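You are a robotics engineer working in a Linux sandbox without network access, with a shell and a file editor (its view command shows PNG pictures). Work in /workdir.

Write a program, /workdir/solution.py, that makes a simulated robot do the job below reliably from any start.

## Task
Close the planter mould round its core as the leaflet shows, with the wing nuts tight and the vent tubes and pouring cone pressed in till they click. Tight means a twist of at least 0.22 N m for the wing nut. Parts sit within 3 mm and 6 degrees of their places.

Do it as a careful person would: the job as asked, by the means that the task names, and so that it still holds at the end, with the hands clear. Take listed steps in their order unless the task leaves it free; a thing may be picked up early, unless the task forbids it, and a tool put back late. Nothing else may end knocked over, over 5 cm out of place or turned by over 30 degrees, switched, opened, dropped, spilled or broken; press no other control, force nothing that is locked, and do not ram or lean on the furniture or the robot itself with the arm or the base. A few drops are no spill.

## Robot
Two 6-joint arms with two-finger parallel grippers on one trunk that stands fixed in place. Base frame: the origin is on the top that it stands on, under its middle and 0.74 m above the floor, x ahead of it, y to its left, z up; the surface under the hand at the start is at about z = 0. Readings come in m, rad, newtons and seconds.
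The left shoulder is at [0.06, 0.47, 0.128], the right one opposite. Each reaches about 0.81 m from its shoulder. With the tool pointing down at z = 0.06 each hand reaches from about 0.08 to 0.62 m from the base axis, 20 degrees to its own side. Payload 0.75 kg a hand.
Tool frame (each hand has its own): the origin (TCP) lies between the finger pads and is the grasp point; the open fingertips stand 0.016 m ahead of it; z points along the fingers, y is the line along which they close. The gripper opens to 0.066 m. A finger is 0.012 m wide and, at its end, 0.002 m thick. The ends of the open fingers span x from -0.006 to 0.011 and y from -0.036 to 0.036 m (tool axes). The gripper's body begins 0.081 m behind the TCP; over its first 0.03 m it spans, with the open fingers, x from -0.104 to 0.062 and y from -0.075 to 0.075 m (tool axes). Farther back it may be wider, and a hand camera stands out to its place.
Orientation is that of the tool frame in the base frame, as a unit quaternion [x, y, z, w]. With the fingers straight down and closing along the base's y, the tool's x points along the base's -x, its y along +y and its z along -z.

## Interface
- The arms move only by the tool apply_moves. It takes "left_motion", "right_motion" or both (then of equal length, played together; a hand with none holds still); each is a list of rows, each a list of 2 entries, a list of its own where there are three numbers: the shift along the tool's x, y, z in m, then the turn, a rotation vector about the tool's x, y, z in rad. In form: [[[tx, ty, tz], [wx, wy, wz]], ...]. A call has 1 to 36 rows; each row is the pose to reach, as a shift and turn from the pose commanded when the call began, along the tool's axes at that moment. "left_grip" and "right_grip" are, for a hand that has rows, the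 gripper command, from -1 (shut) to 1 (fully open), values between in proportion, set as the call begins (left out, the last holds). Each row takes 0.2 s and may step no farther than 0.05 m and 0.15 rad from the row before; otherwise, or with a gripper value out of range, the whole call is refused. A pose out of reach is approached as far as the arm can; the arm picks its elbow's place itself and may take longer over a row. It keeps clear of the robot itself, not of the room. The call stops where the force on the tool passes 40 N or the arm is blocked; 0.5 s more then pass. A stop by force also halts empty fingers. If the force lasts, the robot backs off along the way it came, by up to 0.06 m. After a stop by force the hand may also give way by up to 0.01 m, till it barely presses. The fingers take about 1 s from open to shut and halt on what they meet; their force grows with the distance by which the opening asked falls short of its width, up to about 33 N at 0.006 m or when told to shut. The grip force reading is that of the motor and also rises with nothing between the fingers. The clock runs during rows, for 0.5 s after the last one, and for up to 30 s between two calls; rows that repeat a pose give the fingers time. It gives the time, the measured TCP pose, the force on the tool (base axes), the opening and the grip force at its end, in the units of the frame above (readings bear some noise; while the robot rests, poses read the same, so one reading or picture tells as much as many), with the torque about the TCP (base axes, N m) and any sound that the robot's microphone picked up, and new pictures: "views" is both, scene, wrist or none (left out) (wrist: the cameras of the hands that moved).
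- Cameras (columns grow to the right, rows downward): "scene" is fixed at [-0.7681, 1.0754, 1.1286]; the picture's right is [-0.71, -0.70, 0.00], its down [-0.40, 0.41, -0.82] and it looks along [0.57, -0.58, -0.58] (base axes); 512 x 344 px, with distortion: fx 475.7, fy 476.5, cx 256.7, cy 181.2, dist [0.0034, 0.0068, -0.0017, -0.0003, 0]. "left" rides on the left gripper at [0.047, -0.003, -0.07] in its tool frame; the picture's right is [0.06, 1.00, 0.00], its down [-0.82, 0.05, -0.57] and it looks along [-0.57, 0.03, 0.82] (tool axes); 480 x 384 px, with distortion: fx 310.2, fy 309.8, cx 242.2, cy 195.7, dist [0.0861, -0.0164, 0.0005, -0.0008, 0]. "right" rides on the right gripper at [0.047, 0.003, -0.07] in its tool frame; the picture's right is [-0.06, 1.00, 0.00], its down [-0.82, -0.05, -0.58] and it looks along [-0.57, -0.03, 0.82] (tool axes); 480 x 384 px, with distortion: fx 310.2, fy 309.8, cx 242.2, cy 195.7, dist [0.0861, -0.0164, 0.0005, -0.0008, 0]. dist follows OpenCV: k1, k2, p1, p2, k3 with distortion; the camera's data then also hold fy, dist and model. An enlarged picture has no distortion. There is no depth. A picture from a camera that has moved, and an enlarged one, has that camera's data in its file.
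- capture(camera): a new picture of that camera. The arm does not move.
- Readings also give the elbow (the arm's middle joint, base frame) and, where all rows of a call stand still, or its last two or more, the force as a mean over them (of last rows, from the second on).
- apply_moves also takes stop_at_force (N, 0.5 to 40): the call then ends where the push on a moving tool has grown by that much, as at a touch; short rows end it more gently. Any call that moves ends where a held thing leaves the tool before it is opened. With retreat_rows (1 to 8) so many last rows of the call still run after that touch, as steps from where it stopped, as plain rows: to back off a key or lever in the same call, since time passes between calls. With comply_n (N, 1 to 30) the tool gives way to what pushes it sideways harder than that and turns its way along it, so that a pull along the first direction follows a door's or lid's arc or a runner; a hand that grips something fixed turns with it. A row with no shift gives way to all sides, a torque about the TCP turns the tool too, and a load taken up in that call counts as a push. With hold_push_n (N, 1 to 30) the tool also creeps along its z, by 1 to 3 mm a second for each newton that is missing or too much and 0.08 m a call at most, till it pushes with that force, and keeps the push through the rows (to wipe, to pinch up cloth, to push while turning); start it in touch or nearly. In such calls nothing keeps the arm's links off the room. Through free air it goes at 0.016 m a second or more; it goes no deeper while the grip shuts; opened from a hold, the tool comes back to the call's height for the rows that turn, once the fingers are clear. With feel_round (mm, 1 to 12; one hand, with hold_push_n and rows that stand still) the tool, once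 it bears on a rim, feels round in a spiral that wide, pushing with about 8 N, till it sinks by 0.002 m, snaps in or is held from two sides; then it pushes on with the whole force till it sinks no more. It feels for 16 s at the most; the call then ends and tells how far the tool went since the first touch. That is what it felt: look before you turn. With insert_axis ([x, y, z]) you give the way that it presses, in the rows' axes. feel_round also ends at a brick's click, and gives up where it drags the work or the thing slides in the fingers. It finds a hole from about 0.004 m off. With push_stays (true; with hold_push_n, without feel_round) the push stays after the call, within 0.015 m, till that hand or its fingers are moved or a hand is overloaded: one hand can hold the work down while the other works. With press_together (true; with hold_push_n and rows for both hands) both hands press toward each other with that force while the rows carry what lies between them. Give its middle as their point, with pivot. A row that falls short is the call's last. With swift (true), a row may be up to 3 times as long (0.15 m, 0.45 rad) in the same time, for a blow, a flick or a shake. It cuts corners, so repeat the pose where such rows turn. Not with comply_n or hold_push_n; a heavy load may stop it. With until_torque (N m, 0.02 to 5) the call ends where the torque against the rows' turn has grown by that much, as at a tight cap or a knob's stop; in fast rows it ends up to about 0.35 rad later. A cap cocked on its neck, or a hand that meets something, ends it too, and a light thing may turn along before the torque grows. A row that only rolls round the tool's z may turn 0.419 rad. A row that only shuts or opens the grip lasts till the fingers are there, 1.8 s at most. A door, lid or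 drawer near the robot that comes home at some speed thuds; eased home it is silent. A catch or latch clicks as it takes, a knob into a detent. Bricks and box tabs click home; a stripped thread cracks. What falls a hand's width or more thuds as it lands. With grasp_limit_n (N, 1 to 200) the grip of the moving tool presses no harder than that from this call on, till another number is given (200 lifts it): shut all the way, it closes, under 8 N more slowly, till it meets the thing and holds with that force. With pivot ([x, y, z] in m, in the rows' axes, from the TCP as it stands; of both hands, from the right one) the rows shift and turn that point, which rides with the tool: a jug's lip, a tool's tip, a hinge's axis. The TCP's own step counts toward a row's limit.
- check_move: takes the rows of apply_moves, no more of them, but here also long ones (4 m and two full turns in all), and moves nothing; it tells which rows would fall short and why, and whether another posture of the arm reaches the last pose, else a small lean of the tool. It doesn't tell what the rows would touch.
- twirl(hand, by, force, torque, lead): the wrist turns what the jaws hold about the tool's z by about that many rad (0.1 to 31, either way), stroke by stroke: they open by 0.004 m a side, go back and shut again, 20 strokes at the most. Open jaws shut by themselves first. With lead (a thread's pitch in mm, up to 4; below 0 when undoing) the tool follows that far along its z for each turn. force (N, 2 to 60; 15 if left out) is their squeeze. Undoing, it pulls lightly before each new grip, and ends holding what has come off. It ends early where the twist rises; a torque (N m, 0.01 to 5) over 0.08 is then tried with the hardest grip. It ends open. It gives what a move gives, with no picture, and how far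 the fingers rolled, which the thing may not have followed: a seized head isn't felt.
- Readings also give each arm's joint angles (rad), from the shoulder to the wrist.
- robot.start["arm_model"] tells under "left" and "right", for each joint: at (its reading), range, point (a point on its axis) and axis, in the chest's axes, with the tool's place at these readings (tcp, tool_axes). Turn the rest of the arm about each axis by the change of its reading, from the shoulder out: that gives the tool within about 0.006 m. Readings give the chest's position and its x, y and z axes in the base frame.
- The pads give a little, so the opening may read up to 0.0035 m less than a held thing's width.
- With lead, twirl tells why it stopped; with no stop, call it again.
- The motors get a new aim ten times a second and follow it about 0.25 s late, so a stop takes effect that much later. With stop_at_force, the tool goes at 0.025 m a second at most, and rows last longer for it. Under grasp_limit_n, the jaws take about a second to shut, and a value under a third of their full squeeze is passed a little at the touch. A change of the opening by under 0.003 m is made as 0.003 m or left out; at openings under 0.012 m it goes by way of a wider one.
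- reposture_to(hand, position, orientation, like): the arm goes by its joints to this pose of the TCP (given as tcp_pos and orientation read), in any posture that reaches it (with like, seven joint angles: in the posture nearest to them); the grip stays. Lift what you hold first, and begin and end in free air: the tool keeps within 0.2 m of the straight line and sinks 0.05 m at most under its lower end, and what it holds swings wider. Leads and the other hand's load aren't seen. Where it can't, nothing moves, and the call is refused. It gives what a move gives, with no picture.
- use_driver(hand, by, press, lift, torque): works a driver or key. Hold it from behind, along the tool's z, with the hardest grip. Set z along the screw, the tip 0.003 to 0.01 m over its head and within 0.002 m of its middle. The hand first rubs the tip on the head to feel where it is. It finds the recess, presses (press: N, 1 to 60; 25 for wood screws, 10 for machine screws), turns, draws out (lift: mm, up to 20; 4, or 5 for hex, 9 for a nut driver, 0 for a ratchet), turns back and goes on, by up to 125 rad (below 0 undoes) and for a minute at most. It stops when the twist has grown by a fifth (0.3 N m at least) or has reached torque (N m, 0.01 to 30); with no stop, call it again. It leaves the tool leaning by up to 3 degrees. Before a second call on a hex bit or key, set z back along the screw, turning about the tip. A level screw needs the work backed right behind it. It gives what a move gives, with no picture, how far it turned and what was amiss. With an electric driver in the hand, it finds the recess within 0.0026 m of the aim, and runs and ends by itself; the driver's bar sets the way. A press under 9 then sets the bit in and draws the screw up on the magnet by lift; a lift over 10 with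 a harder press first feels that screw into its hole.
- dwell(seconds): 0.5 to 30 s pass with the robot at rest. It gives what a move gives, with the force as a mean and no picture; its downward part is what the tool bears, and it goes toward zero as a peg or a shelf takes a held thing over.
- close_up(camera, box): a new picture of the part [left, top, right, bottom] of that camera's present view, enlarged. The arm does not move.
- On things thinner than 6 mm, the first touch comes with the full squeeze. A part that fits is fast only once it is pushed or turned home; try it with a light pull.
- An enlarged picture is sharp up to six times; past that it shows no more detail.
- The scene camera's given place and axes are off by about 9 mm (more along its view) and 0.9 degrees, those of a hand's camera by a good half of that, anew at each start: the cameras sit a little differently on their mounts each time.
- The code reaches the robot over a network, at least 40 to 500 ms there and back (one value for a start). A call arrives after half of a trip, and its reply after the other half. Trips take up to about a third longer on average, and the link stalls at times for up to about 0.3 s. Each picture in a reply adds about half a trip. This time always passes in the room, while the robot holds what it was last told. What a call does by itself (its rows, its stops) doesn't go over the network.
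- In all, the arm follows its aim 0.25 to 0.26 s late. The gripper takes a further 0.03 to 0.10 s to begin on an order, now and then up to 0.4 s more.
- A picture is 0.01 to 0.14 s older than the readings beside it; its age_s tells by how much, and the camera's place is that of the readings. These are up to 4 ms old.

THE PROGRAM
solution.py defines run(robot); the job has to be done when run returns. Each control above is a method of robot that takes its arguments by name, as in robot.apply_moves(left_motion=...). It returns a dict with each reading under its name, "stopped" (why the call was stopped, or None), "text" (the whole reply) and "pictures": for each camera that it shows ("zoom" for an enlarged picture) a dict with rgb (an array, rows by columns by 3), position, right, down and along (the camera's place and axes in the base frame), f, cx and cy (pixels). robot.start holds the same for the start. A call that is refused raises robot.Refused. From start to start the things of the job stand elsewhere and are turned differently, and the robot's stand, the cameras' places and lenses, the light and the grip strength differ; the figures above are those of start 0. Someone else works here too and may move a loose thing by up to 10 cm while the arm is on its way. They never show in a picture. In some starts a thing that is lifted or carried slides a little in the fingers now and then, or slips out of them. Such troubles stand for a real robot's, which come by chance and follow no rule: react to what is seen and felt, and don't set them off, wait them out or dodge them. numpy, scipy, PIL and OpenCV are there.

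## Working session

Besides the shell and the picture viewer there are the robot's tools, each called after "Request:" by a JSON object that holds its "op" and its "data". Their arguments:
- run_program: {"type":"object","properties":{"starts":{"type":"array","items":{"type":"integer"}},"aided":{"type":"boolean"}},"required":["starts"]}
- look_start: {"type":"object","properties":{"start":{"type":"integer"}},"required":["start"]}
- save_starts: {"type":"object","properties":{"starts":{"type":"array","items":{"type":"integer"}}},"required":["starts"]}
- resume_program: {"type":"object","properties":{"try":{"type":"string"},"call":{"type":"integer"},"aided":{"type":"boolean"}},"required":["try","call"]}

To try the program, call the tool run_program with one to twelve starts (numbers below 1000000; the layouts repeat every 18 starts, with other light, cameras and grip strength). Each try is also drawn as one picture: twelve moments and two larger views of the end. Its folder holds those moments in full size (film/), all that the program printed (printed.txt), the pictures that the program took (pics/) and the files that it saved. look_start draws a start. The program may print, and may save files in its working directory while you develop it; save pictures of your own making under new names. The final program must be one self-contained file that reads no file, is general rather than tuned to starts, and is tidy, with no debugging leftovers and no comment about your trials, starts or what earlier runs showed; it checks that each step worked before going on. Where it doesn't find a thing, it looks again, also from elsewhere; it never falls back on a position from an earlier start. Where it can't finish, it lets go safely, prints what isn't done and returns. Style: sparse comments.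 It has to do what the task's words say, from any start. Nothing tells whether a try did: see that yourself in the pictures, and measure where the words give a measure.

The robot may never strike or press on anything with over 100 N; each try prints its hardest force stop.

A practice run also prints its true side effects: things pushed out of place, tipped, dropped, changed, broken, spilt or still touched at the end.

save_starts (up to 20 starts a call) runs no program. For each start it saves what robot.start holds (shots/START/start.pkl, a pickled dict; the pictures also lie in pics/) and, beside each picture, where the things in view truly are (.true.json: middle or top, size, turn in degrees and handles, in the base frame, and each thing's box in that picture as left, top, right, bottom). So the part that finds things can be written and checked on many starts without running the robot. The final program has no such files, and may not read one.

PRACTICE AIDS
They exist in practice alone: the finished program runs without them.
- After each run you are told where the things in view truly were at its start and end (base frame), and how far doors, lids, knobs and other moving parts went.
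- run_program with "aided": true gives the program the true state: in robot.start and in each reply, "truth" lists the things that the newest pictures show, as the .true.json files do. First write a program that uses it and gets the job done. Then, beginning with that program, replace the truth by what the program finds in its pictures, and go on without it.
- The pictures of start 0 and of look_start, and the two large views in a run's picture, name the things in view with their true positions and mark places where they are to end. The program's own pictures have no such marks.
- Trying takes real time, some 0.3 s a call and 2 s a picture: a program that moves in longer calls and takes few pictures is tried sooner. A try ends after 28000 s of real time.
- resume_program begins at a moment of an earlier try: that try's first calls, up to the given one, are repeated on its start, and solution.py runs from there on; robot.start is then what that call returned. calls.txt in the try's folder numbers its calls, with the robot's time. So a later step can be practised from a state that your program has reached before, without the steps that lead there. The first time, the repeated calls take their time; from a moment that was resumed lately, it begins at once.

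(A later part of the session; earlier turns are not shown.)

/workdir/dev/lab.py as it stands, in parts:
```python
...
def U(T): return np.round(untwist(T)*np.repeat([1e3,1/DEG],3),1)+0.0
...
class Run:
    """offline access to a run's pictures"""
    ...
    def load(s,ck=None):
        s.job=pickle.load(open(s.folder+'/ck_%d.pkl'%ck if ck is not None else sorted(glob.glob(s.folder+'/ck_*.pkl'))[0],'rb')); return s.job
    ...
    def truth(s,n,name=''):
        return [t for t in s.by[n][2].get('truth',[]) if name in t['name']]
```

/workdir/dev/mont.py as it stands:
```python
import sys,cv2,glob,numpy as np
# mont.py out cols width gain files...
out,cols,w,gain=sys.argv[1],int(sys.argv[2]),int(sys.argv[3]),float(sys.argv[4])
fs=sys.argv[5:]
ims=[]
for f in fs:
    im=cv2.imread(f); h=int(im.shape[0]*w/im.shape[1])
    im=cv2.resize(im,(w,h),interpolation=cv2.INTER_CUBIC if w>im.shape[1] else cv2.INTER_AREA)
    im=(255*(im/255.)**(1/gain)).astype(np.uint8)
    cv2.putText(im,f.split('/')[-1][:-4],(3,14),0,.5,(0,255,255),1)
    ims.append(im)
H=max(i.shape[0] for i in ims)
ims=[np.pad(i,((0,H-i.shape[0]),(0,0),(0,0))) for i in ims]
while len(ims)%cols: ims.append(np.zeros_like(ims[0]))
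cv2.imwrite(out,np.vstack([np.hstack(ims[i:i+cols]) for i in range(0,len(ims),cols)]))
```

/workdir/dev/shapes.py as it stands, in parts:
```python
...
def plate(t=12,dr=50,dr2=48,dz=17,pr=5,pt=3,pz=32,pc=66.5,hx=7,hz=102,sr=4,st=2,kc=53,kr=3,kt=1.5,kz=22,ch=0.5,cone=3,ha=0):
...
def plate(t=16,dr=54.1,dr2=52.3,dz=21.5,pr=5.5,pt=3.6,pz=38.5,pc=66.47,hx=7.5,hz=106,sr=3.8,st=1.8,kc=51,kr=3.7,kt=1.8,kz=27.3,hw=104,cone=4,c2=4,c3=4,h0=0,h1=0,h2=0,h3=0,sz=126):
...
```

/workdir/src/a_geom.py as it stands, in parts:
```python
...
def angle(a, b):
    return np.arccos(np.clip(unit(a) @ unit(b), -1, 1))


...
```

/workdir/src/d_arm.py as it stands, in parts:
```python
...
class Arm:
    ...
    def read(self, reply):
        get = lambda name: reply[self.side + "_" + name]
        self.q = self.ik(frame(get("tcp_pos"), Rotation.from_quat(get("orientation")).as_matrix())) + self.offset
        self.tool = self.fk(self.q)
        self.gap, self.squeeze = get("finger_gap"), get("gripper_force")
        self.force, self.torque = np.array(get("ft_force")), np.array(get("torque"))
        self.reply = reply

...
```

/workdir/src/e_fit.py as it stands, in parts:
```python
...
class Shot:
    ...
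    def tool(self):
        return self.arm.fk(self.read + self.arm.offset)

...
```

View /workdir/tmp/m.png

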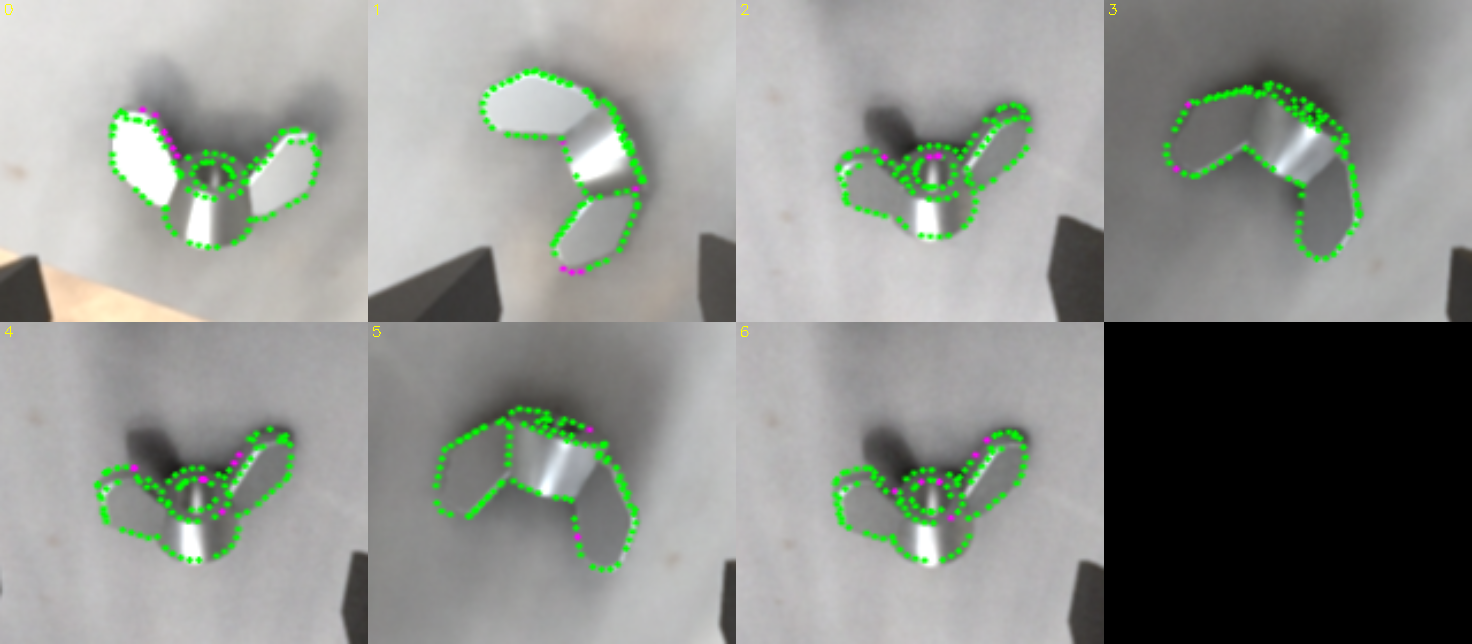

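```bash
cd /workdir; cat > dev/t1.py <<'EOF'
from lab import *
R=Run('040_start2',1)
for n in range(87,92):
    nm,a,o=R.by[n]; print(n,nm,len(a.get('left_motion',[])),o['time_s'],o['left_tcp_pos'],o['left_finger_gap'],o.get('heard'),[ (t['centre'],t['yaw'],t['tilt']) for t in o.get('truth',[]) if 'quar' in t['name']])
print(np.round(np.array(R.by[90][1]['left_motion']).reshape(-1,6),3))
print(R.truth(93,'quar'))
EOF
cd dev; timeout 500 python t1.py; cd ..; sed -n '/== step 4/,/== step 5/p;/== step 6/,/== step 7/p;/== step 13/,$p' runs/040_start7/o.txt | grep -v "stroke\|held\|mould" | cut -c1-230
```

```text
87 apply_moves 6 177.6 [0.2857, 0.1971, 0.0868] 0.0166 None []
88 apply_moves 2 178.9 [0.2843, 0.1985, 0.0847] 0.0058 None []
89 apply_moves 3 180.0 [0.2854, 0.1988, 0.1135] 0.0058 None []
90 apply_moves 15 182.4 [0.2893, 0.1433, 0.1934] 0.0 None []
91 reposture_to 0 183.5 [0.2888, 0.1442, 0.1937] 0.0 None []
[[-0.003 -0.004  0.006  0.008  0.016 -0.001]
 [-0.012 -0.007 -0.014  0.025 -0.006 -0.13 ]
 [-0.019 -0.01  -0.034  0.045 -0.025 -0.256]
 [-0.025 -0.014 -0.055  0.067 -0.042 -0.379]
 [-0.03  -0.018 -0.075  0.092 -0.056 -0.499]
 [-0.033 -0.023 -0.095  0.119 -0.068 -0.617]
 [-0.035 -0.028 -0.115  0.148 -0.076 -0.731]
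 [-0.035 -0.033 -0.134  0.177 -0.082 -0.843]
 [-0.044 -0.039 -0.135  0.214 -0.085 -0.969]
 [-0.052 -0.046 -0.137  0.254 -0.083 -1.094]
 [-0.06  -0.053 -0.138  0.296 -0.077 -1.219]
 [-0.068 -0.059 -0.14   0.339 -0.064 -1.344]
 [-0.075 -0.066 -0.142  0.383 -0.046 -1.469]
 [-0.083 -0.073 -0.144  0.429 -0.021 -1.593]
 [-0.084 -0.075 -0.12   0.434 -0.028 -1.576]]
[{'name': 'mould quarter', 'centre': [0.382, 0.211, 0.045], 'size': [0.043, 0.119, 0.09], 'yaw': -7.0, 'tilt': 0, 'foot_top_z': [0.0, 0.09]}, {'name': 'mould quarter', 'centre': [0.59, 0.389, 0.045], 'size': [0.043, 0.119, 0.09], 'yaw': 169.0, 'tilt': 0, 'foot_top_z': [0.0, 0.09]}, {'name': 'mould quarter', 'centre': [0.101, 0.143, 0.045], 'size': [0.043, 0.119, 0.09], 'yaw': -170.0, 'tilt': 0, 'foot_top_z': [0.0, 0.09]}, {'name': 'mould quarter', 'centre': [0.297, 0.134, 0.034], 'size': [0.043, 0.119, 0.09], 'yaw': 90.0, 'tilt': 73, 'foot_top_z': [0.0, 0.068]}]
== step 4 quarter call 165 t=283
  plans [np.float64(3.6)] [15]
  take quarter left [0.542 0.324 0.045] [ 0.04 0.25 -0.97] 2.5
  locate ['0.18/102', '0.10/92', '0.73/95', '0.76/97'] [ 1.5 -0.2 -0.2 0.2 0.1 -0.2]
  at [ 0.2 0.1 1.8 -0.6 0. -0.4]
  gap 0.0062 29.0
  TROUBLE a quarter went missing
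  found quarter 0.64 (0.54,0.31)
  plans [np.float64(3.5)] [18]
  take quarter left [0.538 0.308 0.045] [ 0.04 0.25 -0.97] 2.5
  locate ['0.72/97', '0.72/98', '0.73/98'] [ 0. 0. -0.1 0.2 0.1 0.6]
  at [ 0.6 0.6 1.3 -0.3 -0.2 0. ]
  gap 0.0062 28.5
  off [ 3.7 -0.3 -15. ] [ 0.7 -0.7 -2.9]
  off [-0. -0.2 2. ] [ 0.1 -0.1 -0. ]
  height [-0.2 1.1 0.4] [ 5.8 -15.9 2.3]
  height [-0.1 0. -0. ] [ 0.7 -1.9 2.7]
  off [ 0.3 -0. -3.5] [-0. 0.2 0.5]
  off [-0.1 -0.4 0.3] [-0.3 -0.1 -0.3]
  height [ 0.6 -0.6 2.4] [ 0.8 -3.8 9. ]
  examine 0.67/175 [ 0. -0.1 0.6 0. 0.4 0.5] 0.67/173 [-0.1 -0.4 0.8 -0.1 0.4 0.6]
== step 5 clip call 200 t=333
== step 6 clip call 220 t=384
  plans [np.float64(0.4), np.float64(0.5), np.float64(0.6)] [15, 17, 17]
  take clip left [0.42 0.438 0.047] [-0. 0. -1.] 0
  locate ['0.59/103', '0.60/102', '0.59/103'] [ 0.1 -1.7 -0.2 0. 0. 2.3]
  at [-0.5 0.4 -0.6 0.3 -0.2 -0.1]
  gap 0.0206 28.8
  off [ 1.5 -1.5 -11.4] [-1. -0.4 0.4]
  off [-0.2 0. -0.2] [0.3 0.4 0. ]
   [235 apply_moves]  the left tool went since the first touch: [-0.0018, 0.0011, -0.0012]
  height [-1.1 -1.7 24.4] [-0.8 9.7 5.2]
  off [5.4 2.7 4.6] [ 0.4 -1. -1.4]
  off [ 6.6 -1.2 8.3] [-1.3 -0.5 1.1]
   [251 apply_moves]  the left tool went since the first touch: [0.0134, 0.0003, -0.0039]
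  height [ 8.3 -2.6 18.1] [-3.2 11.5 9.7]
  off [6.5 0.4 4.7] [ -1.8 -10.9 0.7]
  off [ 0.6 0.9 10.4] [-0.3 -0.6 -0.2]
  height [ 0.7 1.6 -52.4] [-0.2 -2. 2.9]
  examine 0.77/194 [-0.1 0. -0.9 -0.1 -0.2 -0.1] 0.75/195 [-0.2 0. -1. -0.1 -0.2 -0.1]
== step 7 clip call 270 t=484
== step 13 wing nut call 497 t=1001
  plans [np.float64(2.8)] [26]
  take wing nut right [ 0.21 -0.381 0.009] [-0. -0.87 -0.5 ] 0
  locate ['0.77/120', '0.78/120', '0.79/120'] [-1.2 -3. -0.2 0. 0. -1.3]
  at [-0.2 0.4 -0.8 0.5 0. 0.3]
  gap 0.0388 29.4
  off [ 0.4 1.6 -9.1] [-1.1 -0.1 -0.6]
  off [-0.4 -0.2 0.9] [-0.1 -0.3 0.1]
  height [1. 1.4 3.3] [-3.4 -5.1 3.5]
  examine 0.37/220 [-1.3 -1.5 6.3 1. -2.2 -3.8] 0.47/220 [-0.2 -2.1 10.7 6.4 -7.7 -0.3]
   [520 apply_moves]  heard: thud
  examine 0.17/189 [ 0.2 0.6 -2.9 0.7 -0.3 -117.3] 0.14/126 [ -2.9 -5. -8.4 -12.4 1.5 -63.8]
  TROUBLE a wing nut went missing
  found wing nut 0.65 (0.39,-0.11)
  plans [inf] [7]
  relay (np.float64(0.7), 'right', array([111.4, 150. ,   9.2,  69.3, -69.3, -69.3]))
  take wing nut right [ 0.391 -0.111 0.009] [-0.24 -0.97 0.09] inf
  locate ['0.73/97', '0.47/86', '0.46/90'] [-1.5 -6.5 -0.8 0. 0. 5. ]
  at [ 1.1 1.2 -1.7 0.1 0.3 0. ]
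  gap 0.0104 29.4
  plans [np.float64(0.3)] [34]
  take wing nut left [0.1 0.15 0.009] [-0. -0.97 -0.26] 0
  locate ['0.53/120', '0.54/120', '0.54/120'] [-1.8 -2.7 -0.2 0. 0. 7.6]
  at [-0.2 0.6 0.7 -0.2 0. 0. ]
  gap 0.0024 29.3
  TROUBLE the fingers did not close on a wing nut
  plans [np.float64(0.3)] [25]
  take wing nut left [0.098 0.147 0.009] [-0. -0.97 -0.26] 0
  locate ['0.40/113', '0.11/120', '0.24/120'] [21.1 -8.6 -0.2 0. 0. 91.1]
  plans [np.float64(2.3)] [32]
  take wing nut right [0.12 0.138 0.009] [-0. -0.87 -0.5 ] 0
  go right [ 1.41 0.54 1.43 0.24 0.69 -0.44] gap 6 4
  locate ['0.82/120', '0.19/120', '0.25/120'] [ 7.6 19.3 3.4 -89.1 -12.8 0.6]
  plans [np.float64(0.1)] [9]
  take wing nut left [0.128 0.158 0.012] [ 0. -0. -1.] 0
  go right [-0.25 -0.5 1.9 0. 1.5 0. ] gap 6 4
  locate ['0.75/120', '0.43/120', '0.72/120'] [-1.3 -4.8 -0.3 0. 0. 0.3]
  at [-0.2 -0.2 -0.4 0.2 -0.2 -0.1]
  gap 0.0388 28.2
  off [ -1.1 -0.5 -17.7] [ 1.2 0.7 -0. ]
  off [-0.7 0.1 1. ] [ 0.3 -0.2 0.2]
  height [ 0.2 -0.9 3. ] [ 4.8 -7. 13.9]
  examine 0.60/220 [-1.2 -0.9 9.4 0.4 -1. 0.4] 0.61/220 [-1.5 -0.8 10.3 0.2 -0.6 0.2]
   [635 apply_moves] stopped in row 13 (left hand): the torque grew by the amount asked; the commanded pose is now the measured one stopped in row 13 (left hand): the torque grew by the amount asked; the commanded pose is now the 
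  twist -0.08 1.081240620273174 [ 1.5 -1.9 0.2]
  twist 0.14 1.1500829108540913 [-1.7 3.2 -1.4]
  twist 0.14 1.259979739669186 [ 2.6 -3.4 1.3]
  twist 0.34 1.3466862477073276 [-2.5 1.7 -1.5]
  twist 1.41 1.4155400359112071 [-2.7 0.8 -0.5]
  examine 0.60/220 [ -0.6 -1.1 2.1 -1.2 -0.7 -56. ] 0.59/220 [ -0.6 -1.4 1.7 -2. -1.4 -55.6]
  examine 0.55/220 [ -1.3 -0.6 2.8 0.7 0.1 -55.9] 0.59/157 [ -1.6 0.1 1.1 4.4 8.1 -55.5]
   [651 apply_moves] stopped in row 7 (left hand): the torque grew by the amount asked; the commanded pose is now the measured one stopped in row 7 (left hand): the torque grew by the amount asked; the commanded pose is now the me
  twist -0.1 1.503781871606249 [-4.2 5.2 -2.7]
  twist 0.16 1.5757827928041312 [-6.3 6.4 -2.8]
  twist 0.19 1.6745614638114876 [-5.8 6.7 -3. ]
  twist 0.29 1.776586869298274 [ 1.9 -2. 3.3]
  twist 0.28 1.8790658544922854 [ 2.3 -2. 2.1]
  twist 0.24 1.9741462034199142 [-0.4 3. 0.5]
  twist 0.17 2.0741400420460785 [ 3.3 -1. 2. ]
  twist 0.18 2.178425095692563 [ 2.9 -0.7 1.6]
  twist 0.19 2.278454286554637 [ 2.4 -0.3 -0.1]
  twist 0.27 2.378839117516427 [ 1.1 1.3 -2.6]
  examine 0.32/220 [ -0.1 -1.1 3.3 -2.4 0.3 -140.8] 0.15/151 [ 0.3 -1.9 -8.5 3.8 11.6 -140.8]
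  examine 0.14/220 [ 0.1 -0.2 4.8 -6.2 -1.9 -140.1] 0.14/205 [ -1.2 -2.4 1.5 -42.5 -2.7 -154.9]
  TROUBLE a wing nut went missing
  found wing nut 0.30 (0.44,0.01)|0.30 (0.45,0.07)|0.29 (0.45,0.05)|0.28 (0.44,-0.02)
  found wing nut 0.45 (0.68,-0.22)|0.42 (0.72,-0.22)|0.42 (0.73,0.21)|0.41 (0.73,-0.21)|0.37 (0.72,0.22)
  found wing nut 0.48 (0.73,-0.13)|0.44 (0.09,0.61)|0.43 (0.73,-0.21)|0.40 (0.72,-0.23)|0.39 (0.70,-0.22)
  plans [inf] [0]
  relay None
  TROUBLE no way was found to take a wing nut
  plans [inf] [0]
  relay None
  TROUBLE no way was found to take a wing nut
  plans [inf] [0]
  relay None
  TROUBLE no way was found to take a wing nut
GAVE UP no way was found to take a wing nut
left [('wing nut', 1), ('vent tube', 4), ('pouring cone', 1)]
calls 706 sim 1481 wall 1214 in calls 1139 cpu 70
```

```bash
cd /workdir/runs/040_start7; ls d_05*.jpg d_06*.jpg | tr '\n' ' '; sed -n '/== step 13/,/thud/p' o.txt | cut -c1-200; python ../../dev/mont.py ../../tmp/m.png 3 480 1 d_050[0-9]_m.jpg d_051*_x.jpg d_05[234]*_x.jpg d_06*_x.jpg
```

```text
d_0501_l.jpg d_0507_m.jpg d_0510_m.jpg d_0516_m.jpg d_0516_x.jpg d_0556_m.jpg d_0556_x.jpg d_0567_l.jpg d_0579_l.jpg d_0585_l.jpg d_0588_l.jpg d_0591_l.jpg d_0596_m.jpg d_0602_m.jpg d_0607_m.jpg d_0607_x.jpg d_0642_m.jpg d_0642_x.jpg d_0645_m.jpg d_0645_x.jpg d_0664_m.jpg d_0664_x.jpg d_0667_m.jpg d_0667_x.jpg == step 13 wing nut call 497 t=1001
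  plans [np.float64(2.8)] [26]
  take wing nut right [ 0.21 -0.381 0.009] [-0. -0.87 -0.5 ] 0
  locate ['0.77/120', '0.78/120', '0.79/120'] [-1.2 -3. -0.2 0. 0. -1.3]
  at [-0.2 0.4 -0.8 0.5 0. 0.3]
  gap 0.0388 29.4
  held 0.64/220 [-0.9 -0.3 -1.3 0.4 1. -0.5] 0.65/220 [-0.5 -0.1 -2.2 0.8 1.7 -0.3]
  mould 0.55/44 [ 1. -1. -0.1 0. 0.1 -0.1]
  off [ 0.4 1.6 -9.1] [-1.1 -0.1 -0.6]
  held 0.58/220 [-1. -0.3 -1.3 0.3 0.9 -0.4] 0.60/220 [-0.5 -0.1 -2.3 0.9 1.4 -0.2]
  mould 0.52/45 [ 1. -1.2 0. -0.1 0.1 0. ]
  off [-0.4 -0.2 0.9] [-0.1 -0.3 0.1]
  height [1. 1.4 3.3] [-3.4 -5.1 3.5]
  mould 0.63/68 [ 0.4 0. 0.2 0. 0.2 -0.1]
  examine 0.37/220 [-1.3 -1.5 6.3 1. -2.2 -3.8] 0.47/220 [-0.2 -2.1 10.7 6.4 -7.7 -0.3]
   [520 apply_moves]  heard: thud[ WARN:0@0.015] global loadsave.cpp:275 findDecoder imread_('d_05[234]*_x.jpg'): can't open/read file: check file path/integrity
Traceback (most recent call last):
  File "/workdir/runs/040_start7/../../dev/mont.py", line 7, in <module>
    im=cv2.imread(f); h=int(im.shape[0]*w/im.shape[1])
                            ^^^^^^^^
AttributeError: 'NoneType' object has no attribute 'shape'
```

View /workdir/tmp/m.png

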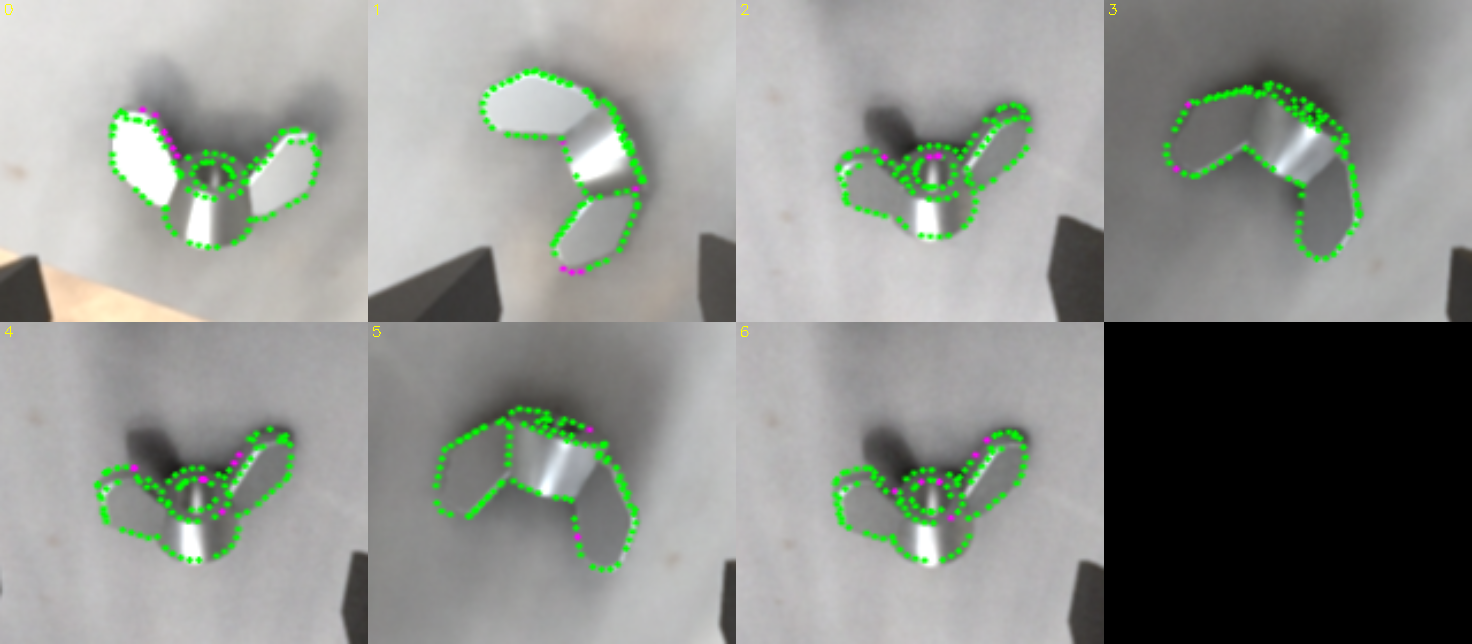

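```bash
cd /workdir/runs/040_start7; python ../../dev/mont.py ../../tmp/m.png 3 480 1 d_0510_m.jpg d_0516_x.jpg d_0556_x.jpg d_0602_m.jpg d_0607_x.jpg d_0642_x.jpg d_0645_x.jpg d_0664_x.jpg d_0667_x.jpg
```

```text
(no output)
```

View /workdir/tmp/m.png

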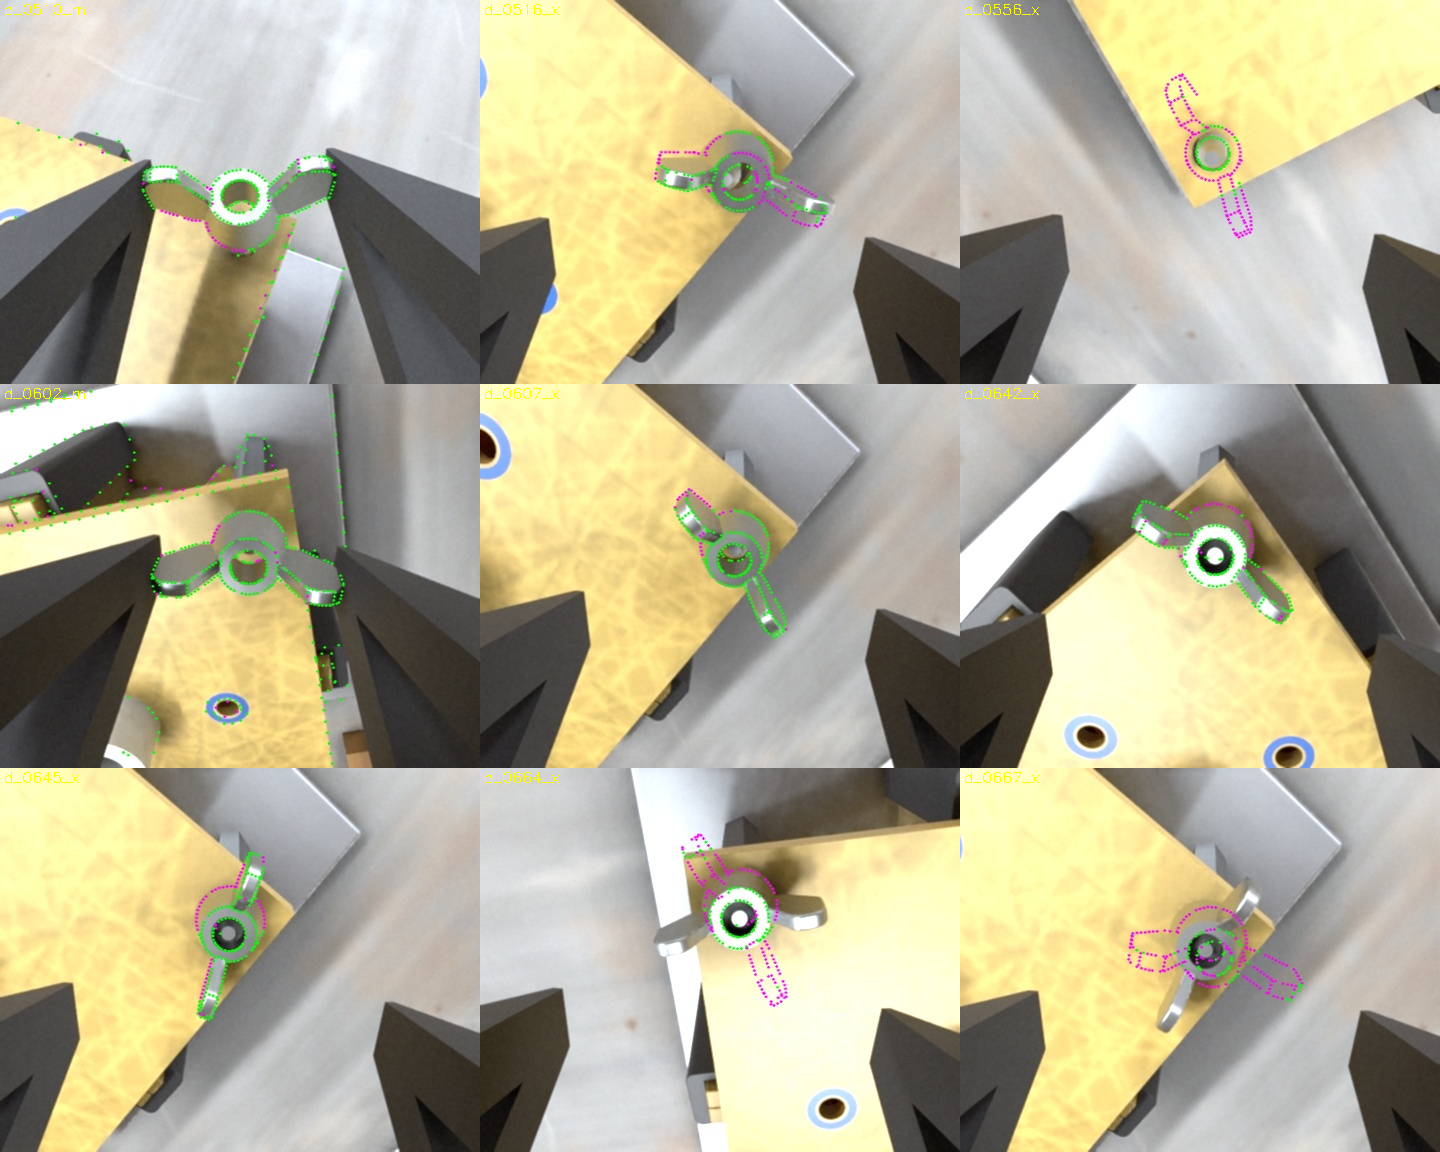

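```bash
cd /workdir; cat > dev/t1.py <<'EOF'
from lab import *
R=Run('040_start7',13); job=R.job; a=job.arms[0]
for n in list(range(633,641))+list(range(648,663)):
    nm,k,o=R.by[n]
    if 'left_tcp_pos' not in o: continue
    a.read(o); print(n,len(k.get('left_motion',[])),U(inv(job.plate.pose)@a.tool)[:3],'tilt %.1f q5 %.2f gap %.1f sq %.1f'%(angle(a.tool[:3,2],-EZ)/DEG,a.q[5],a.gap*1e3,a.squeeze),a.force,a.torque,[(t['yaw'],t['centre'][2]) for t in o.get('truth',[]) if 'nut' in t['name']][-1:])
for n in (642,645,664): print(R.truth(n,'nut'))
R.load(4)
for n in range(166,176):
    nm,k,o=R.by[n]
    print(n,nm,len(k.get('left_motion',[])),o.get('left_tcp_pos'),o.get('left_finger_gap'),o['stopped'],[(t['centre'],t['yaw'],t['tilt']) for t in o.get('truth',[]) if 'quar' in t['name'] and t['centre'][0]>.5])
EOF
cd dev; timeout 500 python t1.py
```

```text
633 13 [ 66.8  64.5 143.3] tilt 0.6 q5 1.77 gap 26.0 sq 0.7 [ 2.2 -6.9  2.2] [-0.08 -0.09  0.12] []
634 11 [ 70.4  69.  143.4] tilt 0.4 q5 -1.85 gap 50.0 sq 0.0 [-0.2 -0.1 -1. ] [-0.07 -0.02 -0.11] []
635 13 [ 65.5  63.7 144. ] tilt 0.7 q5 1.08 gap 26.0 sq 0.1 [ 1.5 -1.9  0.2] [ 0.12  0.01 -0.08] []
636 1 [ 65.5  63.7 144. ] tilt 0.7 q5 1.15 gap 26.0 sq 0.0 [-1.7  3.2 -1.4] [-0.09 -0.04  0.14] []
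637 1 [ 65.5  63.7 144. ] tilt 0.8 q5 1.26 gap 26.0 sq 0.0 [ 2.6 -3.4  1.3] [-0.01  0.05  0.14] []
638 1 [ 65.1  63.4 144. ] tilt 0.8 q5 1.35 gap 26.2 sq 0.1 [-2.5  1.7 -1.5] [-0.08 -0.09  0.34] []
639 1 [ 65.   63.5 143.9] tilt 0.9 q5 1.42 gap 26.2 sq 0.8 [-2.7  0.8 -0.5] [ 0.06 -0.06  1.41] []
640 2 [ 66.7  63.8 143.9] tilt 0.9 q5 1.46 gap 50.2 sq 0.0 [ 0.5 -0.1 -0.6] [-0.14 -0.06  0.02] []
648 3 [ 65.8  67.2 141. ] tilt 0.3 q5 0.94 gap 50.2 sq 0.1 [-3.3  3.3  0.8] [-0.03  0.03  0.12] []
649 3 [ 65.9  66.2 144.2] tilt 0.4 q5 0.93 gap 50.2 sq 0.0 [ 8.9 -9.9  0.1] [ 0.15  0.03 -0.12] []
650 1 [ 65.5  66.5 144.5] tilt 0.3 q5 0.93 gap 50.2 sq 0.0 [-1.4  1.7 -1.8] [-0.09 -0.03  0.02] []
651 7 [ 64.3  67.8 144.9] tilt 0.4 q5 1.50 gap 26.4 sq 0.0 [-4.2  5.2 -2.7] [-0.09 -0.02 -0.1 ] []
652 1 [ 64.3  68.1 145. ] tilt 0.5 q5 1.58 gap 26.4 sq 0.1 [-6.3  6.4 -2.8] [-0.1  -0.04  0.16] []
653 1 [ 64.2  68.1 145. ] tilt 0.4 q5 1.67 gap 26.4 sq 0.2 [-5.8  6.7 -3. ] [-0.12 -0.04  0.19] []
654 1 [ 65.1  69.4 145. ] tilt 0.4 q5 1.78 gap 28.0 sq 4.8 [ 1.9 -2.   3.3] [0.07 0.21 0.29] []
655 1 [ 66.4  70.5 145.2] tilt 0.4 q5 1.88 gap 28.0 sq 4.5 [ 2.3 -2.   2.1] [0.1  0.06 0.28] []
656 1 [ 67.7  71.4 145. ] tilt 0.4 q5 1.97 gap 27.8 sq 4.5 [-0.4  3.   0.5] [0.08 0.2  0.24] []
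657 1 [ 68.5  72.1 145.2] tilt 0.4 q5 2.07 gap 27.0 sq 1.8 [ 3.3 -1.   2. ] [0.05 0.03 0.17] []
658 1 [ 69.7  72.4 145.1] tilt 0.4 q5 2.18 gap 26.8 sq 1.9 [ 2.9 -0.7  1.6] [0.09 0.15 0.18] []
659 1 [ 71.2  72.2 145. ] tilt 0.4 q5 2.28 gap 26.4 sq 0.3 [ 2.4 -0.3 -0.1] [0.13 0.01 0.19] []
660 1 [ 72.5  72.  145.1] tilt 0.7 q5 2.38 gap 26.6 sq 0.7 [ 1.1  1.3 -2.6] [0.01 0.08 0.27] []
661 1 [ 70.8  72.8 145.2] tilt 0.3 q5 2.48 gap 26.0 sq 0.1 [1.8 1.2 0.1] [-0.01 -0.13  0.16] []
662 2 [ 76.2  82.1 145.6] tilt 1.0 q5 2.49 gap 49.0 sq 0.1 [ 0.3  9.6 -1.2] [-0.07  0.03 -0.09] []
[{'name': 'wing nut', 'centre': [0.243, 0.092, 0.128], 'size': [0.04, 0.018, 0.023], 'yaw': 27.0, 'tilt': 0, 'foot_top_z': [0.116, 0.139]}, {'name': 'wing nut', 'centre': [0.236, -0.041, 0.128], 'size': [0.04, 0.018, 0.023], 'yaw': 72.0, 'tilt': 0, 'foot_top_z': [0.116, 0.139]}, {'name': 'wing nut', 'centre': [0.369, -0.047, 0.128], 'size': [0.04, 0.018, 0.023], 'yaw': -176.0, 'tilt': 0, 'foot_top_z': [0.116, 0.139]}]
[{'name': 'wing nut', 'centre': [0.243, 0.092, 0.128], 'size': [0.04, 0.018, 0.023], 'yaw': 27.0, 'tilt': 0, 'foot_top_z': [0.116, 0.139]}, {'name': 'wing nut', 'centre': [0.236, -0.041, 0.128], 'size': [0.04, 0.018, 0.023], 'yaw': 72.0, 'tilt': 0, 'foot_top_z': [0.116, 0.139]}, {'name': 'wing nut', 'centre': [0.369, -0.047, 0.128], 'size': [0.04, 0.018, 0.023], 'yaw': -176.0, 'tilt': 0, 'foot_top_z': [0.116, 0.139]}]
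[{'name': 'wing nut', 'centre': [0.243, 0.092, 0.128], 'size': [0.04, 0.018, 0.023], 'yaw': 27.0, 'tilt': 0, 'foot_top_z': [0.116, 0.139]}, {'name': 'wing nut', 'centre': [0.236, -0.041, 0.128], 'size': [0.04, 0.018, 0.023], 'yaw': 72.0, 'tilt': 0, 'foot_top_z': [0.116, 0.139]}, {'name': 'wing nut', 'centre': [0.369, -0.047, 0.128], 'size': [0.04, 0.018, 0.023], 'yaw': -176.0, 'tilt': 0, 'foot_top_z': [0.116, 0.139]}]
166 apply_moves 12 [0.5161, 0.3271, 0.1426] 0.0174 None []
167 close_up 0 None None None [([0.541, 0.327, 0.045], -71.0, 0)]
168 apply_moves 6 [0.5287, 0.3252, 0.0894] 0.0174 None []
169 apply_moves 3 [0.5297, 0.327, 0.0884] 0.0174 None []
170 apply_moves 2 [0.5299, 0.3274, 0.0877] 0.0062 None []
171 apply_moves 4 [0.5294, 0.3277, 0.117] 0.0082 None []
172 apply_moves 18 [0.5295, 0.3278, 0.1183] 0.0 stopped in row 1 (left hand): the held thing left the tool; the commanded pose is now the measured one []
173 reposture_to 0 [0.529, 0.328, 0.1181] 0.0 None []
174 apply_moves 7 [0.365, 0.3842, 0.2249] 0.066 None []
175 close_up 0 None None None [([0.535, 0.311, 0.045], -58.0, 0)]
```

```bash
cd /workdir; cat > dev/t1.py <<'EOF'
from lab import *
for name,ck,ns,side in (('040_start7',4,list(range(168,173))+list(range(180,188)),'left'),('040_start2',1,range(87,91),'left')):
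  R=Run(name,ck)
  for n in ns:
    nm,k,o=R.by[n]
    if side+'_tcp_pos' in o: print(n,len(k.get('left_motion',[])),o['time_s'],k.get('left_grip'),o.get('left_tcp_pos'),o.get('left_finger_gap'),o['left_gripper_force'],o['left_ft_force'],o['left_torque'],o['stopped'])
# gap changes while holding, all runs
for s in (0,1,2,7):
  R=Run('040_start%d'%s)
  for side in ('left','right'):
    prev=None
    for n,nm,k,o in R.log:
        if side+'_finger_gap' not in o: continue
        g,f=o[side+'_finger_gap'],o[side+'_gripper_force']
        if prev and prev[1]>20 and side+'_grip' not in k and (abs(g-prev[0])>0.0005 or f<20): print(s,side,n,prev,(g,f))
        prev=g,f
EOF
cd dev; timeout 500 python t1.py
```

```text
168 6 289.2 None [0.5287, 0.3252, 0.0894] 0.0174 0.0 [1.4, -1.3, 3.7] [-0.05, 0.08, 0.07] None
169 3 290.4 None [0.5297, 0.327, 0.0884] 0.0174 0.1 [-0.9, -0.1, 2.6] [-0.01, 0.03, -0.11] None
170 2 291.6 -1.0 [0.5299, 0.3274, 0.0877] 0.0062 29.0 [5.2, -2.7, 6.1] [0.04, 0.25, -0.1] None
171 4 293.0 None [0.5294, 0.3277, 0.117] 0.0082 0.0 [0.2, -1.5, -7.1] [-0.03, -0.08, 0.15] None
172 18 294.3 None [0.5295, 0.3278, 0.1183] 0.0 20.1 [1.5, -0.6, 0.9] [0.1, 0.07, -0.02] stopped in row 1 (left hand): the held thing left the tool; the commanded pose is now the measured one
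180 19 307.5 -0.48484848484848486 [0.5107, 0.3023, 0.1446] 0.0168 0.0 [13.8, -5.1, 2.3] [0.16, 0.05, -0.08] None
182 6 310.0 None [0.5235, 0.3073, 0.0904] 0.0168 0.1 [2.3, -1.5, 4.3] [0.02, 0.15, -0.08] None
183 3 311.2 None [0.5239, 0.3092, 0.0893] 0.0168 0.2 [0.9, -0.1, 2.1] [-0.07, -0.02, -0.09] None
184 2 312.4 -1.0 [0.5242, 0.3097, 0.0892] 0.0062 28.5 [0.8, -1.0, 5.1] [-0.01, 0.25, -0.07] None
185 4 313.8 None [0.5238, 0.3102, 0.1183] 0.0062 29.2 [-0.8, -0.5, -6.5] [-0.02, -0.14, 0.1] None
186 17 318.1 None [0.2533, -0.0051, 0.2154] 0.0062 28.5 [4.8, -13.0, 4.3] [0.14, 0.08, -0.04] None
87 6 177.6 None [0.2857, 0.1971, 0.0868] 0.0166 0.1 [0.5, -0.5, 3.2] [0.06, 0.08, -0.02] None
88 2 178.9 -1.0 [0.2843, 0.1985, 0.0847] 0.0058 33.0 [-3.6, 4.1, 1.9] [-0.1, -0.04, -0.1] None
89 3 180.0 None [0.2854, 0.1988, 0.1135] 0.0058 32.7 [-0.6, -0.5, -6.7] [-0.07, -0.11, 0.12] None
90 15 182.4 None [0.2893, 0.1433, 0.1934] 0.0 25.9 [0.2, -0.9, 0.3] [0.03, -0.06, -0.02] stopped in row 6 (left hand): the held thing left the tool; the commanded pose is now the measured one
1 left 609 (0.0379, 29.0) (0.0168, 28.7)
2 left 90 (0.0058, 32.7) (0.0, 25.9)
7 left 171 (0.0062, 29.0) (0.0082, 0.0)
```

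```bash
cd /workdir; for s in 1 7; do sed -n '/== step 5/,/== step 9/p' runs/040_start$s/o.txt | grep -v "plans\|locate\|gap\| at \|examine" | cut -c1-150; done
```

```text
== step 5 clip call 168 t=296
  take clip left [0.36 0.428 0.047] [-0. 0. -1.] 0
  take clip left [0.36 0.426 0.043] [-0. 0. -1.] 0
  held 0.67/210 [-0.2 -0.3 -1.9 -1.2 1. -0.3] 0.70/214 [ 0.4 -0.3 -3. -1.4 0.7 -0.5]
  mould 0.60/242 [-0.5 0.8 1.1 0.1 0.2 -0.3]
  off [ 1.5 6.2 -10.5] [ 0.9 1. -0.3]
  held 0.68/213 [-0.1 -0.3 -2. -1.2 0.9 -0.2] 0.71/214 [ 0.4 -0.3 -3. -1.4 0.8 -0.5]
  mould 0.61/251 [-0.8 0.4 0.8 0.1 0.2 -0.2]
  off [-2. 0.2 -0.6] [0.5 0.1 0.1]
  height [ 0.9 -1.3 -49.3] [ 0.1 -1.1 2.3]
  mould 0.54/237 [-0.7 0. 0.3 0.1 0.2 0. ]
== step 6 clip call 195 t=347
  take clip left [0.306 0.417 0.047] [-0. 0. -1.] 0
  held 0.79/216 [-1. -0.1 -2.4 -0.2 0.7 0.4] 0.80/216 [-0.4 -0.1 -3.3 -0.2 0.5 0.6]
  mould 0.69/252 [ 0.6 -0.6 0.4 -0.1 0.2 -0.1]
  off [ 2.8 -0.4 -9.5] [-0.8 -0.1 0.5]
  held 0.78/209 [-0.9 -0.1 -2.5 -0.3 0.7 0.4] 0.81/212 [-0.3 -0.1 -3.5 -0.2 0.4 0.5]
  mould 0.67/254 [-0.3 1. 0.5 0.1 0.3 -0.1]
  off [-1. 0.3 -0.1] [ 0.3 0.2 -0. ]
  height [ 1.2 -1.1 -48.9] [-1.2 -0.7 2.8]
  mould 0.62/232 [ 0.2 -0.7 0.5 -0.1 0.3 -0.1]
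== step 7 clip call 215 t=385
  take clip left [0.258 0.412 0.042] [ 0.26 -0. -0.97] 0
  held 0.62/216 [-1.5 0.1 -3. 0.1 0.3 -0.2] 0.65/220 [-0.9 0.1 -4.1 0.1 0.2 -0.1]
  mould 0.59/225 [0.9 0.3 0.4 0. 0.1 0.2]
  off [ 0.5 0.9 -17.2] [ 0.5 -0.1 0.2]
  held 0.64/213 [-1.5 0.1 -3. 0.1 0.3 -0.3] 0.66/214 [-0.9 0.1 -4.2 0.1 0.1 -0.2]
  mould 0.60/229 [0.9 0.1 0.6 0. 0.1 0.1]
  off [ 0.2 -0.1 -1.3] [-0. -0.2 -0.4]
  height [ -0. -0.7 -42.1] [-1.5 0.9 3. ]
  mould 0.57/188 [0. 0. 0.5 0. 0.2 0.2]
== step 8 clip call 229 t=416
  take clip left [0.206 0.404 0.042] [ 0.5 -0. -0.87] 0.5
  held 0.62/209 [-0.9 0.5 -2.9 -0.1 2.6 -0.3] 0.61/193 [-0.3 0.5 -4.3 1.4 2.5 0.1]
  mould 0.41/135 [-0.4 0. -0.5 0.1 0.1 0. ]
  off [ 0.1 1.3 -11.6] [2.6 0.5 0. ]
  held 0.64/194 [-1. 0.4 -3. 1.2 0.2 0.6] 0.66/202 [-0.3 0.5 -4.4 1.7 0.6 0.5]
  mould 0.47/139 [-0.1 0.1 -0.4 0. 0.1 0. ]
  off [-1.2 -4.2 0.8] [-2.7 0.7 -0. ]
   [247 apply_moves]  the left tool went since the first touch: [0.003, -0.004, -0.0028]
  height [ 4.7 -7.6 16.1] [-2.5 2. 11.9]
  held 0.59/155 [ 1.2 0.2 -3.2 -0.9 -1.4 -0.5] 0.68/184 [ 2.5 0.2 -6.2 0.4 -6.2 -0.3]
  mould 0.35/150 [-0.3 0.3 -0.2 -0.1 0.1 0. ]
  off [-0.6 7.4 10.5] [ 0.2 -3. 0.9]
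  held 0.31/152 [-0.3 -0.3 -1.9 -0.2 0.1 0. ] 0.71/160 [-0.3 0. -6.1 -0.2 3.6 0.1]
  mould 0.46/149 [ 0.3 0.2 -0.1 0. 0.2 0.1]
  off [-1.7 0.1 15.8] [2.5 1.9 0.2]
  height [ 0.8 -2.5 -51.4] [-1.9 0.5 3.5]
  mould 0.47/137 [ 1.5 0.4 -0.2 0.3 -0.1 -0.3]
== step 9 lid call 266 t=496
== step 5 clip call 200 t=333
  take clip left [0.319 0.44 0.042] [-0. 0. -1.] 0
  held 0.81/219 [-0.5 0. -0.8 -0.6 0.4 0.2] 0.81/220 [-0.4 0. -1. -0.7 0.4 0.3]
  mould 0.68/253 [-0.4 0.7 -0.7 0.1 0. 0. ]
  off [ -0.5 0.5 -16.7] [0.1 0.8 0.5]
  held 0.82/213 [-0.5 -0.1 -0.8 -0.7 0.4 0.2] 0.83/217 [-0.4 -0.1 -1. -0.7 0.4 0.3]
  mould 0.68/249 [-0.7 0.3 -0.8 0.2 0.1 0.1]
  off [-0.6 -1. 0.3] [ 0.3 0.2 -0.2]
   [212 apply_moves] stopped in row 2 (left hand): it sank and bears again, or is held from two sides; the commanded pose is now the measured one the 
  height [ 4.3 -2.1 19.2] [ 5.5 -7.7 7.7]
  held 0.82/220 [-1.2 0.2 -1.4 0.7 4.7 -0.5] 0.82/220 [-1.2 0.2 -1.4 0.7 4.8 -0.7]
  mould 0.67/273 [ 0.2 0.1 0.1 0.1 -0.2 0.1]
  off [-2.4 -2. 2.4] [-2.9 -1.5 0.4]
  held 0.84/220 [-1.2 0.2 -1.5 0.7 4.7 -0.4] 0.83/220 [-1.1 0.2 -1.6 0.6 4.7 -0.7]
  mould 0.68/271 [-0.2 0.3 -0.2 0.1 -0.1 0.1]
  off [0.1 0. 0.9] [ 0.2 -0.2 -0.2]
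  height [ 0.5 1.1 -41.7] [ 0.3 -0.4 3. ]
  mould 0.59/256 [-0.3 -0.2 -0.5 -0.1 0. -0.1]
== step 6 clip call 220 t=384
  take clip left [0.42 0.438 0.047] [-0. 0. -1.] 0
  held 0.83/220 [-0.7 -0.1 -1.3 -0.8 0.4 0.2] 0.82/220 [-0.6 -0.1 -1.6 -0.8 0.3 0.3]
  mould 0.69/246 [ 0.4 -0.8 -0.2 0. 0. 0.1]
  off [ 1.5 -1.5 -11.4] [-1. -0.4 0.4]
  held 0.87/220 [-0.7 0. -1.3 -0.8 0.3 0.2] 0.85/218 [-0.6 0. -1.7 -0.8 0.2 0.3]
  mould 0.68/254 [0.5 0.1 0.3 0.3 0.1 0.1]
  off [-0.2 0. -0.2] [0.3 0.4 0. ]
   [235 apply_moves]  the left tool went since the first touch: [-0.0018, 0.0011, -0.0012]
  height [-1.1 -1.7 24.4] [-0.8 9.7 5.2]
  held 0.82/203 [-1.2 -0.1 -2.2 -1.2 2.4 0. ] 0.84/205 [-0.9 -0.2 -2.8 -1.3 2.3 -0.3]
  mould 0.68/246 [-0.1 0. 0. 0.2 0.1 0. ]
  off [5.4 2.7 4.6] [ 0.4 -1. -1.4]
  held 0.83/197 [-1.3 -0.1 -2.2 -1.1 2.4 0. ] 0.81/198 [-1. -0.1 -2.8 -1.2 2.3 -0.2]
  mould 0.65/241 [ 0. 0.1 0.1 0.2 0.2 -0.1]
  off [ 6.6 -1.2 8.3] [-1.3 -0.5 1.1]
   [251 apply_moves]  the left tool went since the first touch: [0.0134, 0.0003, -0.0039]
  height [ 8.3 -2.6 18.1] [-3.2 11.5 9.7]
  held 0.27/208 [ 0.2 0.2 -1. -0.1 3. 0.6] 0.87/220 [-3.3 -0.6 -5.7 -2.4 13.4 1. ]
  mould 0.66/273 [-0.1 0.3 0. 0.3 0.2 0.1]
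  off [6.5 0.4 4.7] [ -1.8 -10.9 0.7]
  held 0.83/206 [-0.3 0.1 0.4 0.5 0.5 -0.3] 0.84/206 [-0.5 0.1 0.7 0.5 0.7 -0.4]
  mould 0.65/270 [ 0.1 0.3 -0.1 0.3 0.1 0.1]
  off [ 0.6 0.9 10.4] [-0.3 -0.6 -0.2]
  height [ 0.7 1.6 -52.4] [-0.2 -2. 2.9]
  mould 0.53/281 [-0.6 -0.1 0. 0.3 0.1 -0.2]
== step 7 clip call 270 t=484
  take clip left [0.37 0.433 0.042] [ 0.5 -0. -0.87] 0.5
  held 0.59/204 [-0.1 0.3 -3.1 0.4 0. 0.2] 0.62/220 [ 0.2 0.3 -3.9 1.8 3.6 0.9]
  mould 0.39/160 [ 0.2 1. -0.2 0.1 0.1 0.1]
  off [ 3.2 2. -16.5] [-0.3 0.4 0.6]
  held 0.55/194 [-0.1 0.3 -3. 0.6 -0.5 0.4] 0.62/198 [ 0.5 0.3 -4.2 0.7 -0.5 0.2]
  mould 0.41/148 [-0.3 0.1 0.2 0. 0.1 0.1]
  off [-0.1 -0.4 -0. ] [-0.3 -0.7 0.5]
  height [ -0. 2.5 -34.7] [ 1.2 -2.6 3.1]
  mould 0.65/113 [-0.8 0.6 0.4 -0.1 0.1 0. ]
== step 8 clip call 289 t=522
  take clip left [0.262 0.435 0.047] [ 0.5 -0. -0.87] 0.5
  held 0.65/199 [-0.8 0.2 -1.1 0.5 -0.1 -0.1] 0.59/194 [-0.9 0.2 -1. 0.6 4.8 -0.2]
  mould 0.39/159 [ 1.2 0.1 -0.4 0.2 0.1 0. ]
  off [ -0.4 -1. -18.4] [ 0.7 0.6 -0.4]
  held 0.69/191 [-0.8 0.2 -1.2 0.5 0.2 0. ] 0.62/188 [-0.9 0.3 -1. 1.8 5.3 0.4]
  mould 0.36/137 [ 0.7 0.2 -0.5 0.1 0.1 0. ]
  off [-0.9 2.1 -0.6] [ 0.7 0.4 -0.3]
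  height [ -0.1 0.2 -35.8] [-0.7 -0.3 3.8]
  mould 0.59/135 [ 1. 0.6 -0.3 0.2 0.2 -0.1]
== step 9 lid call 311 t=565
```

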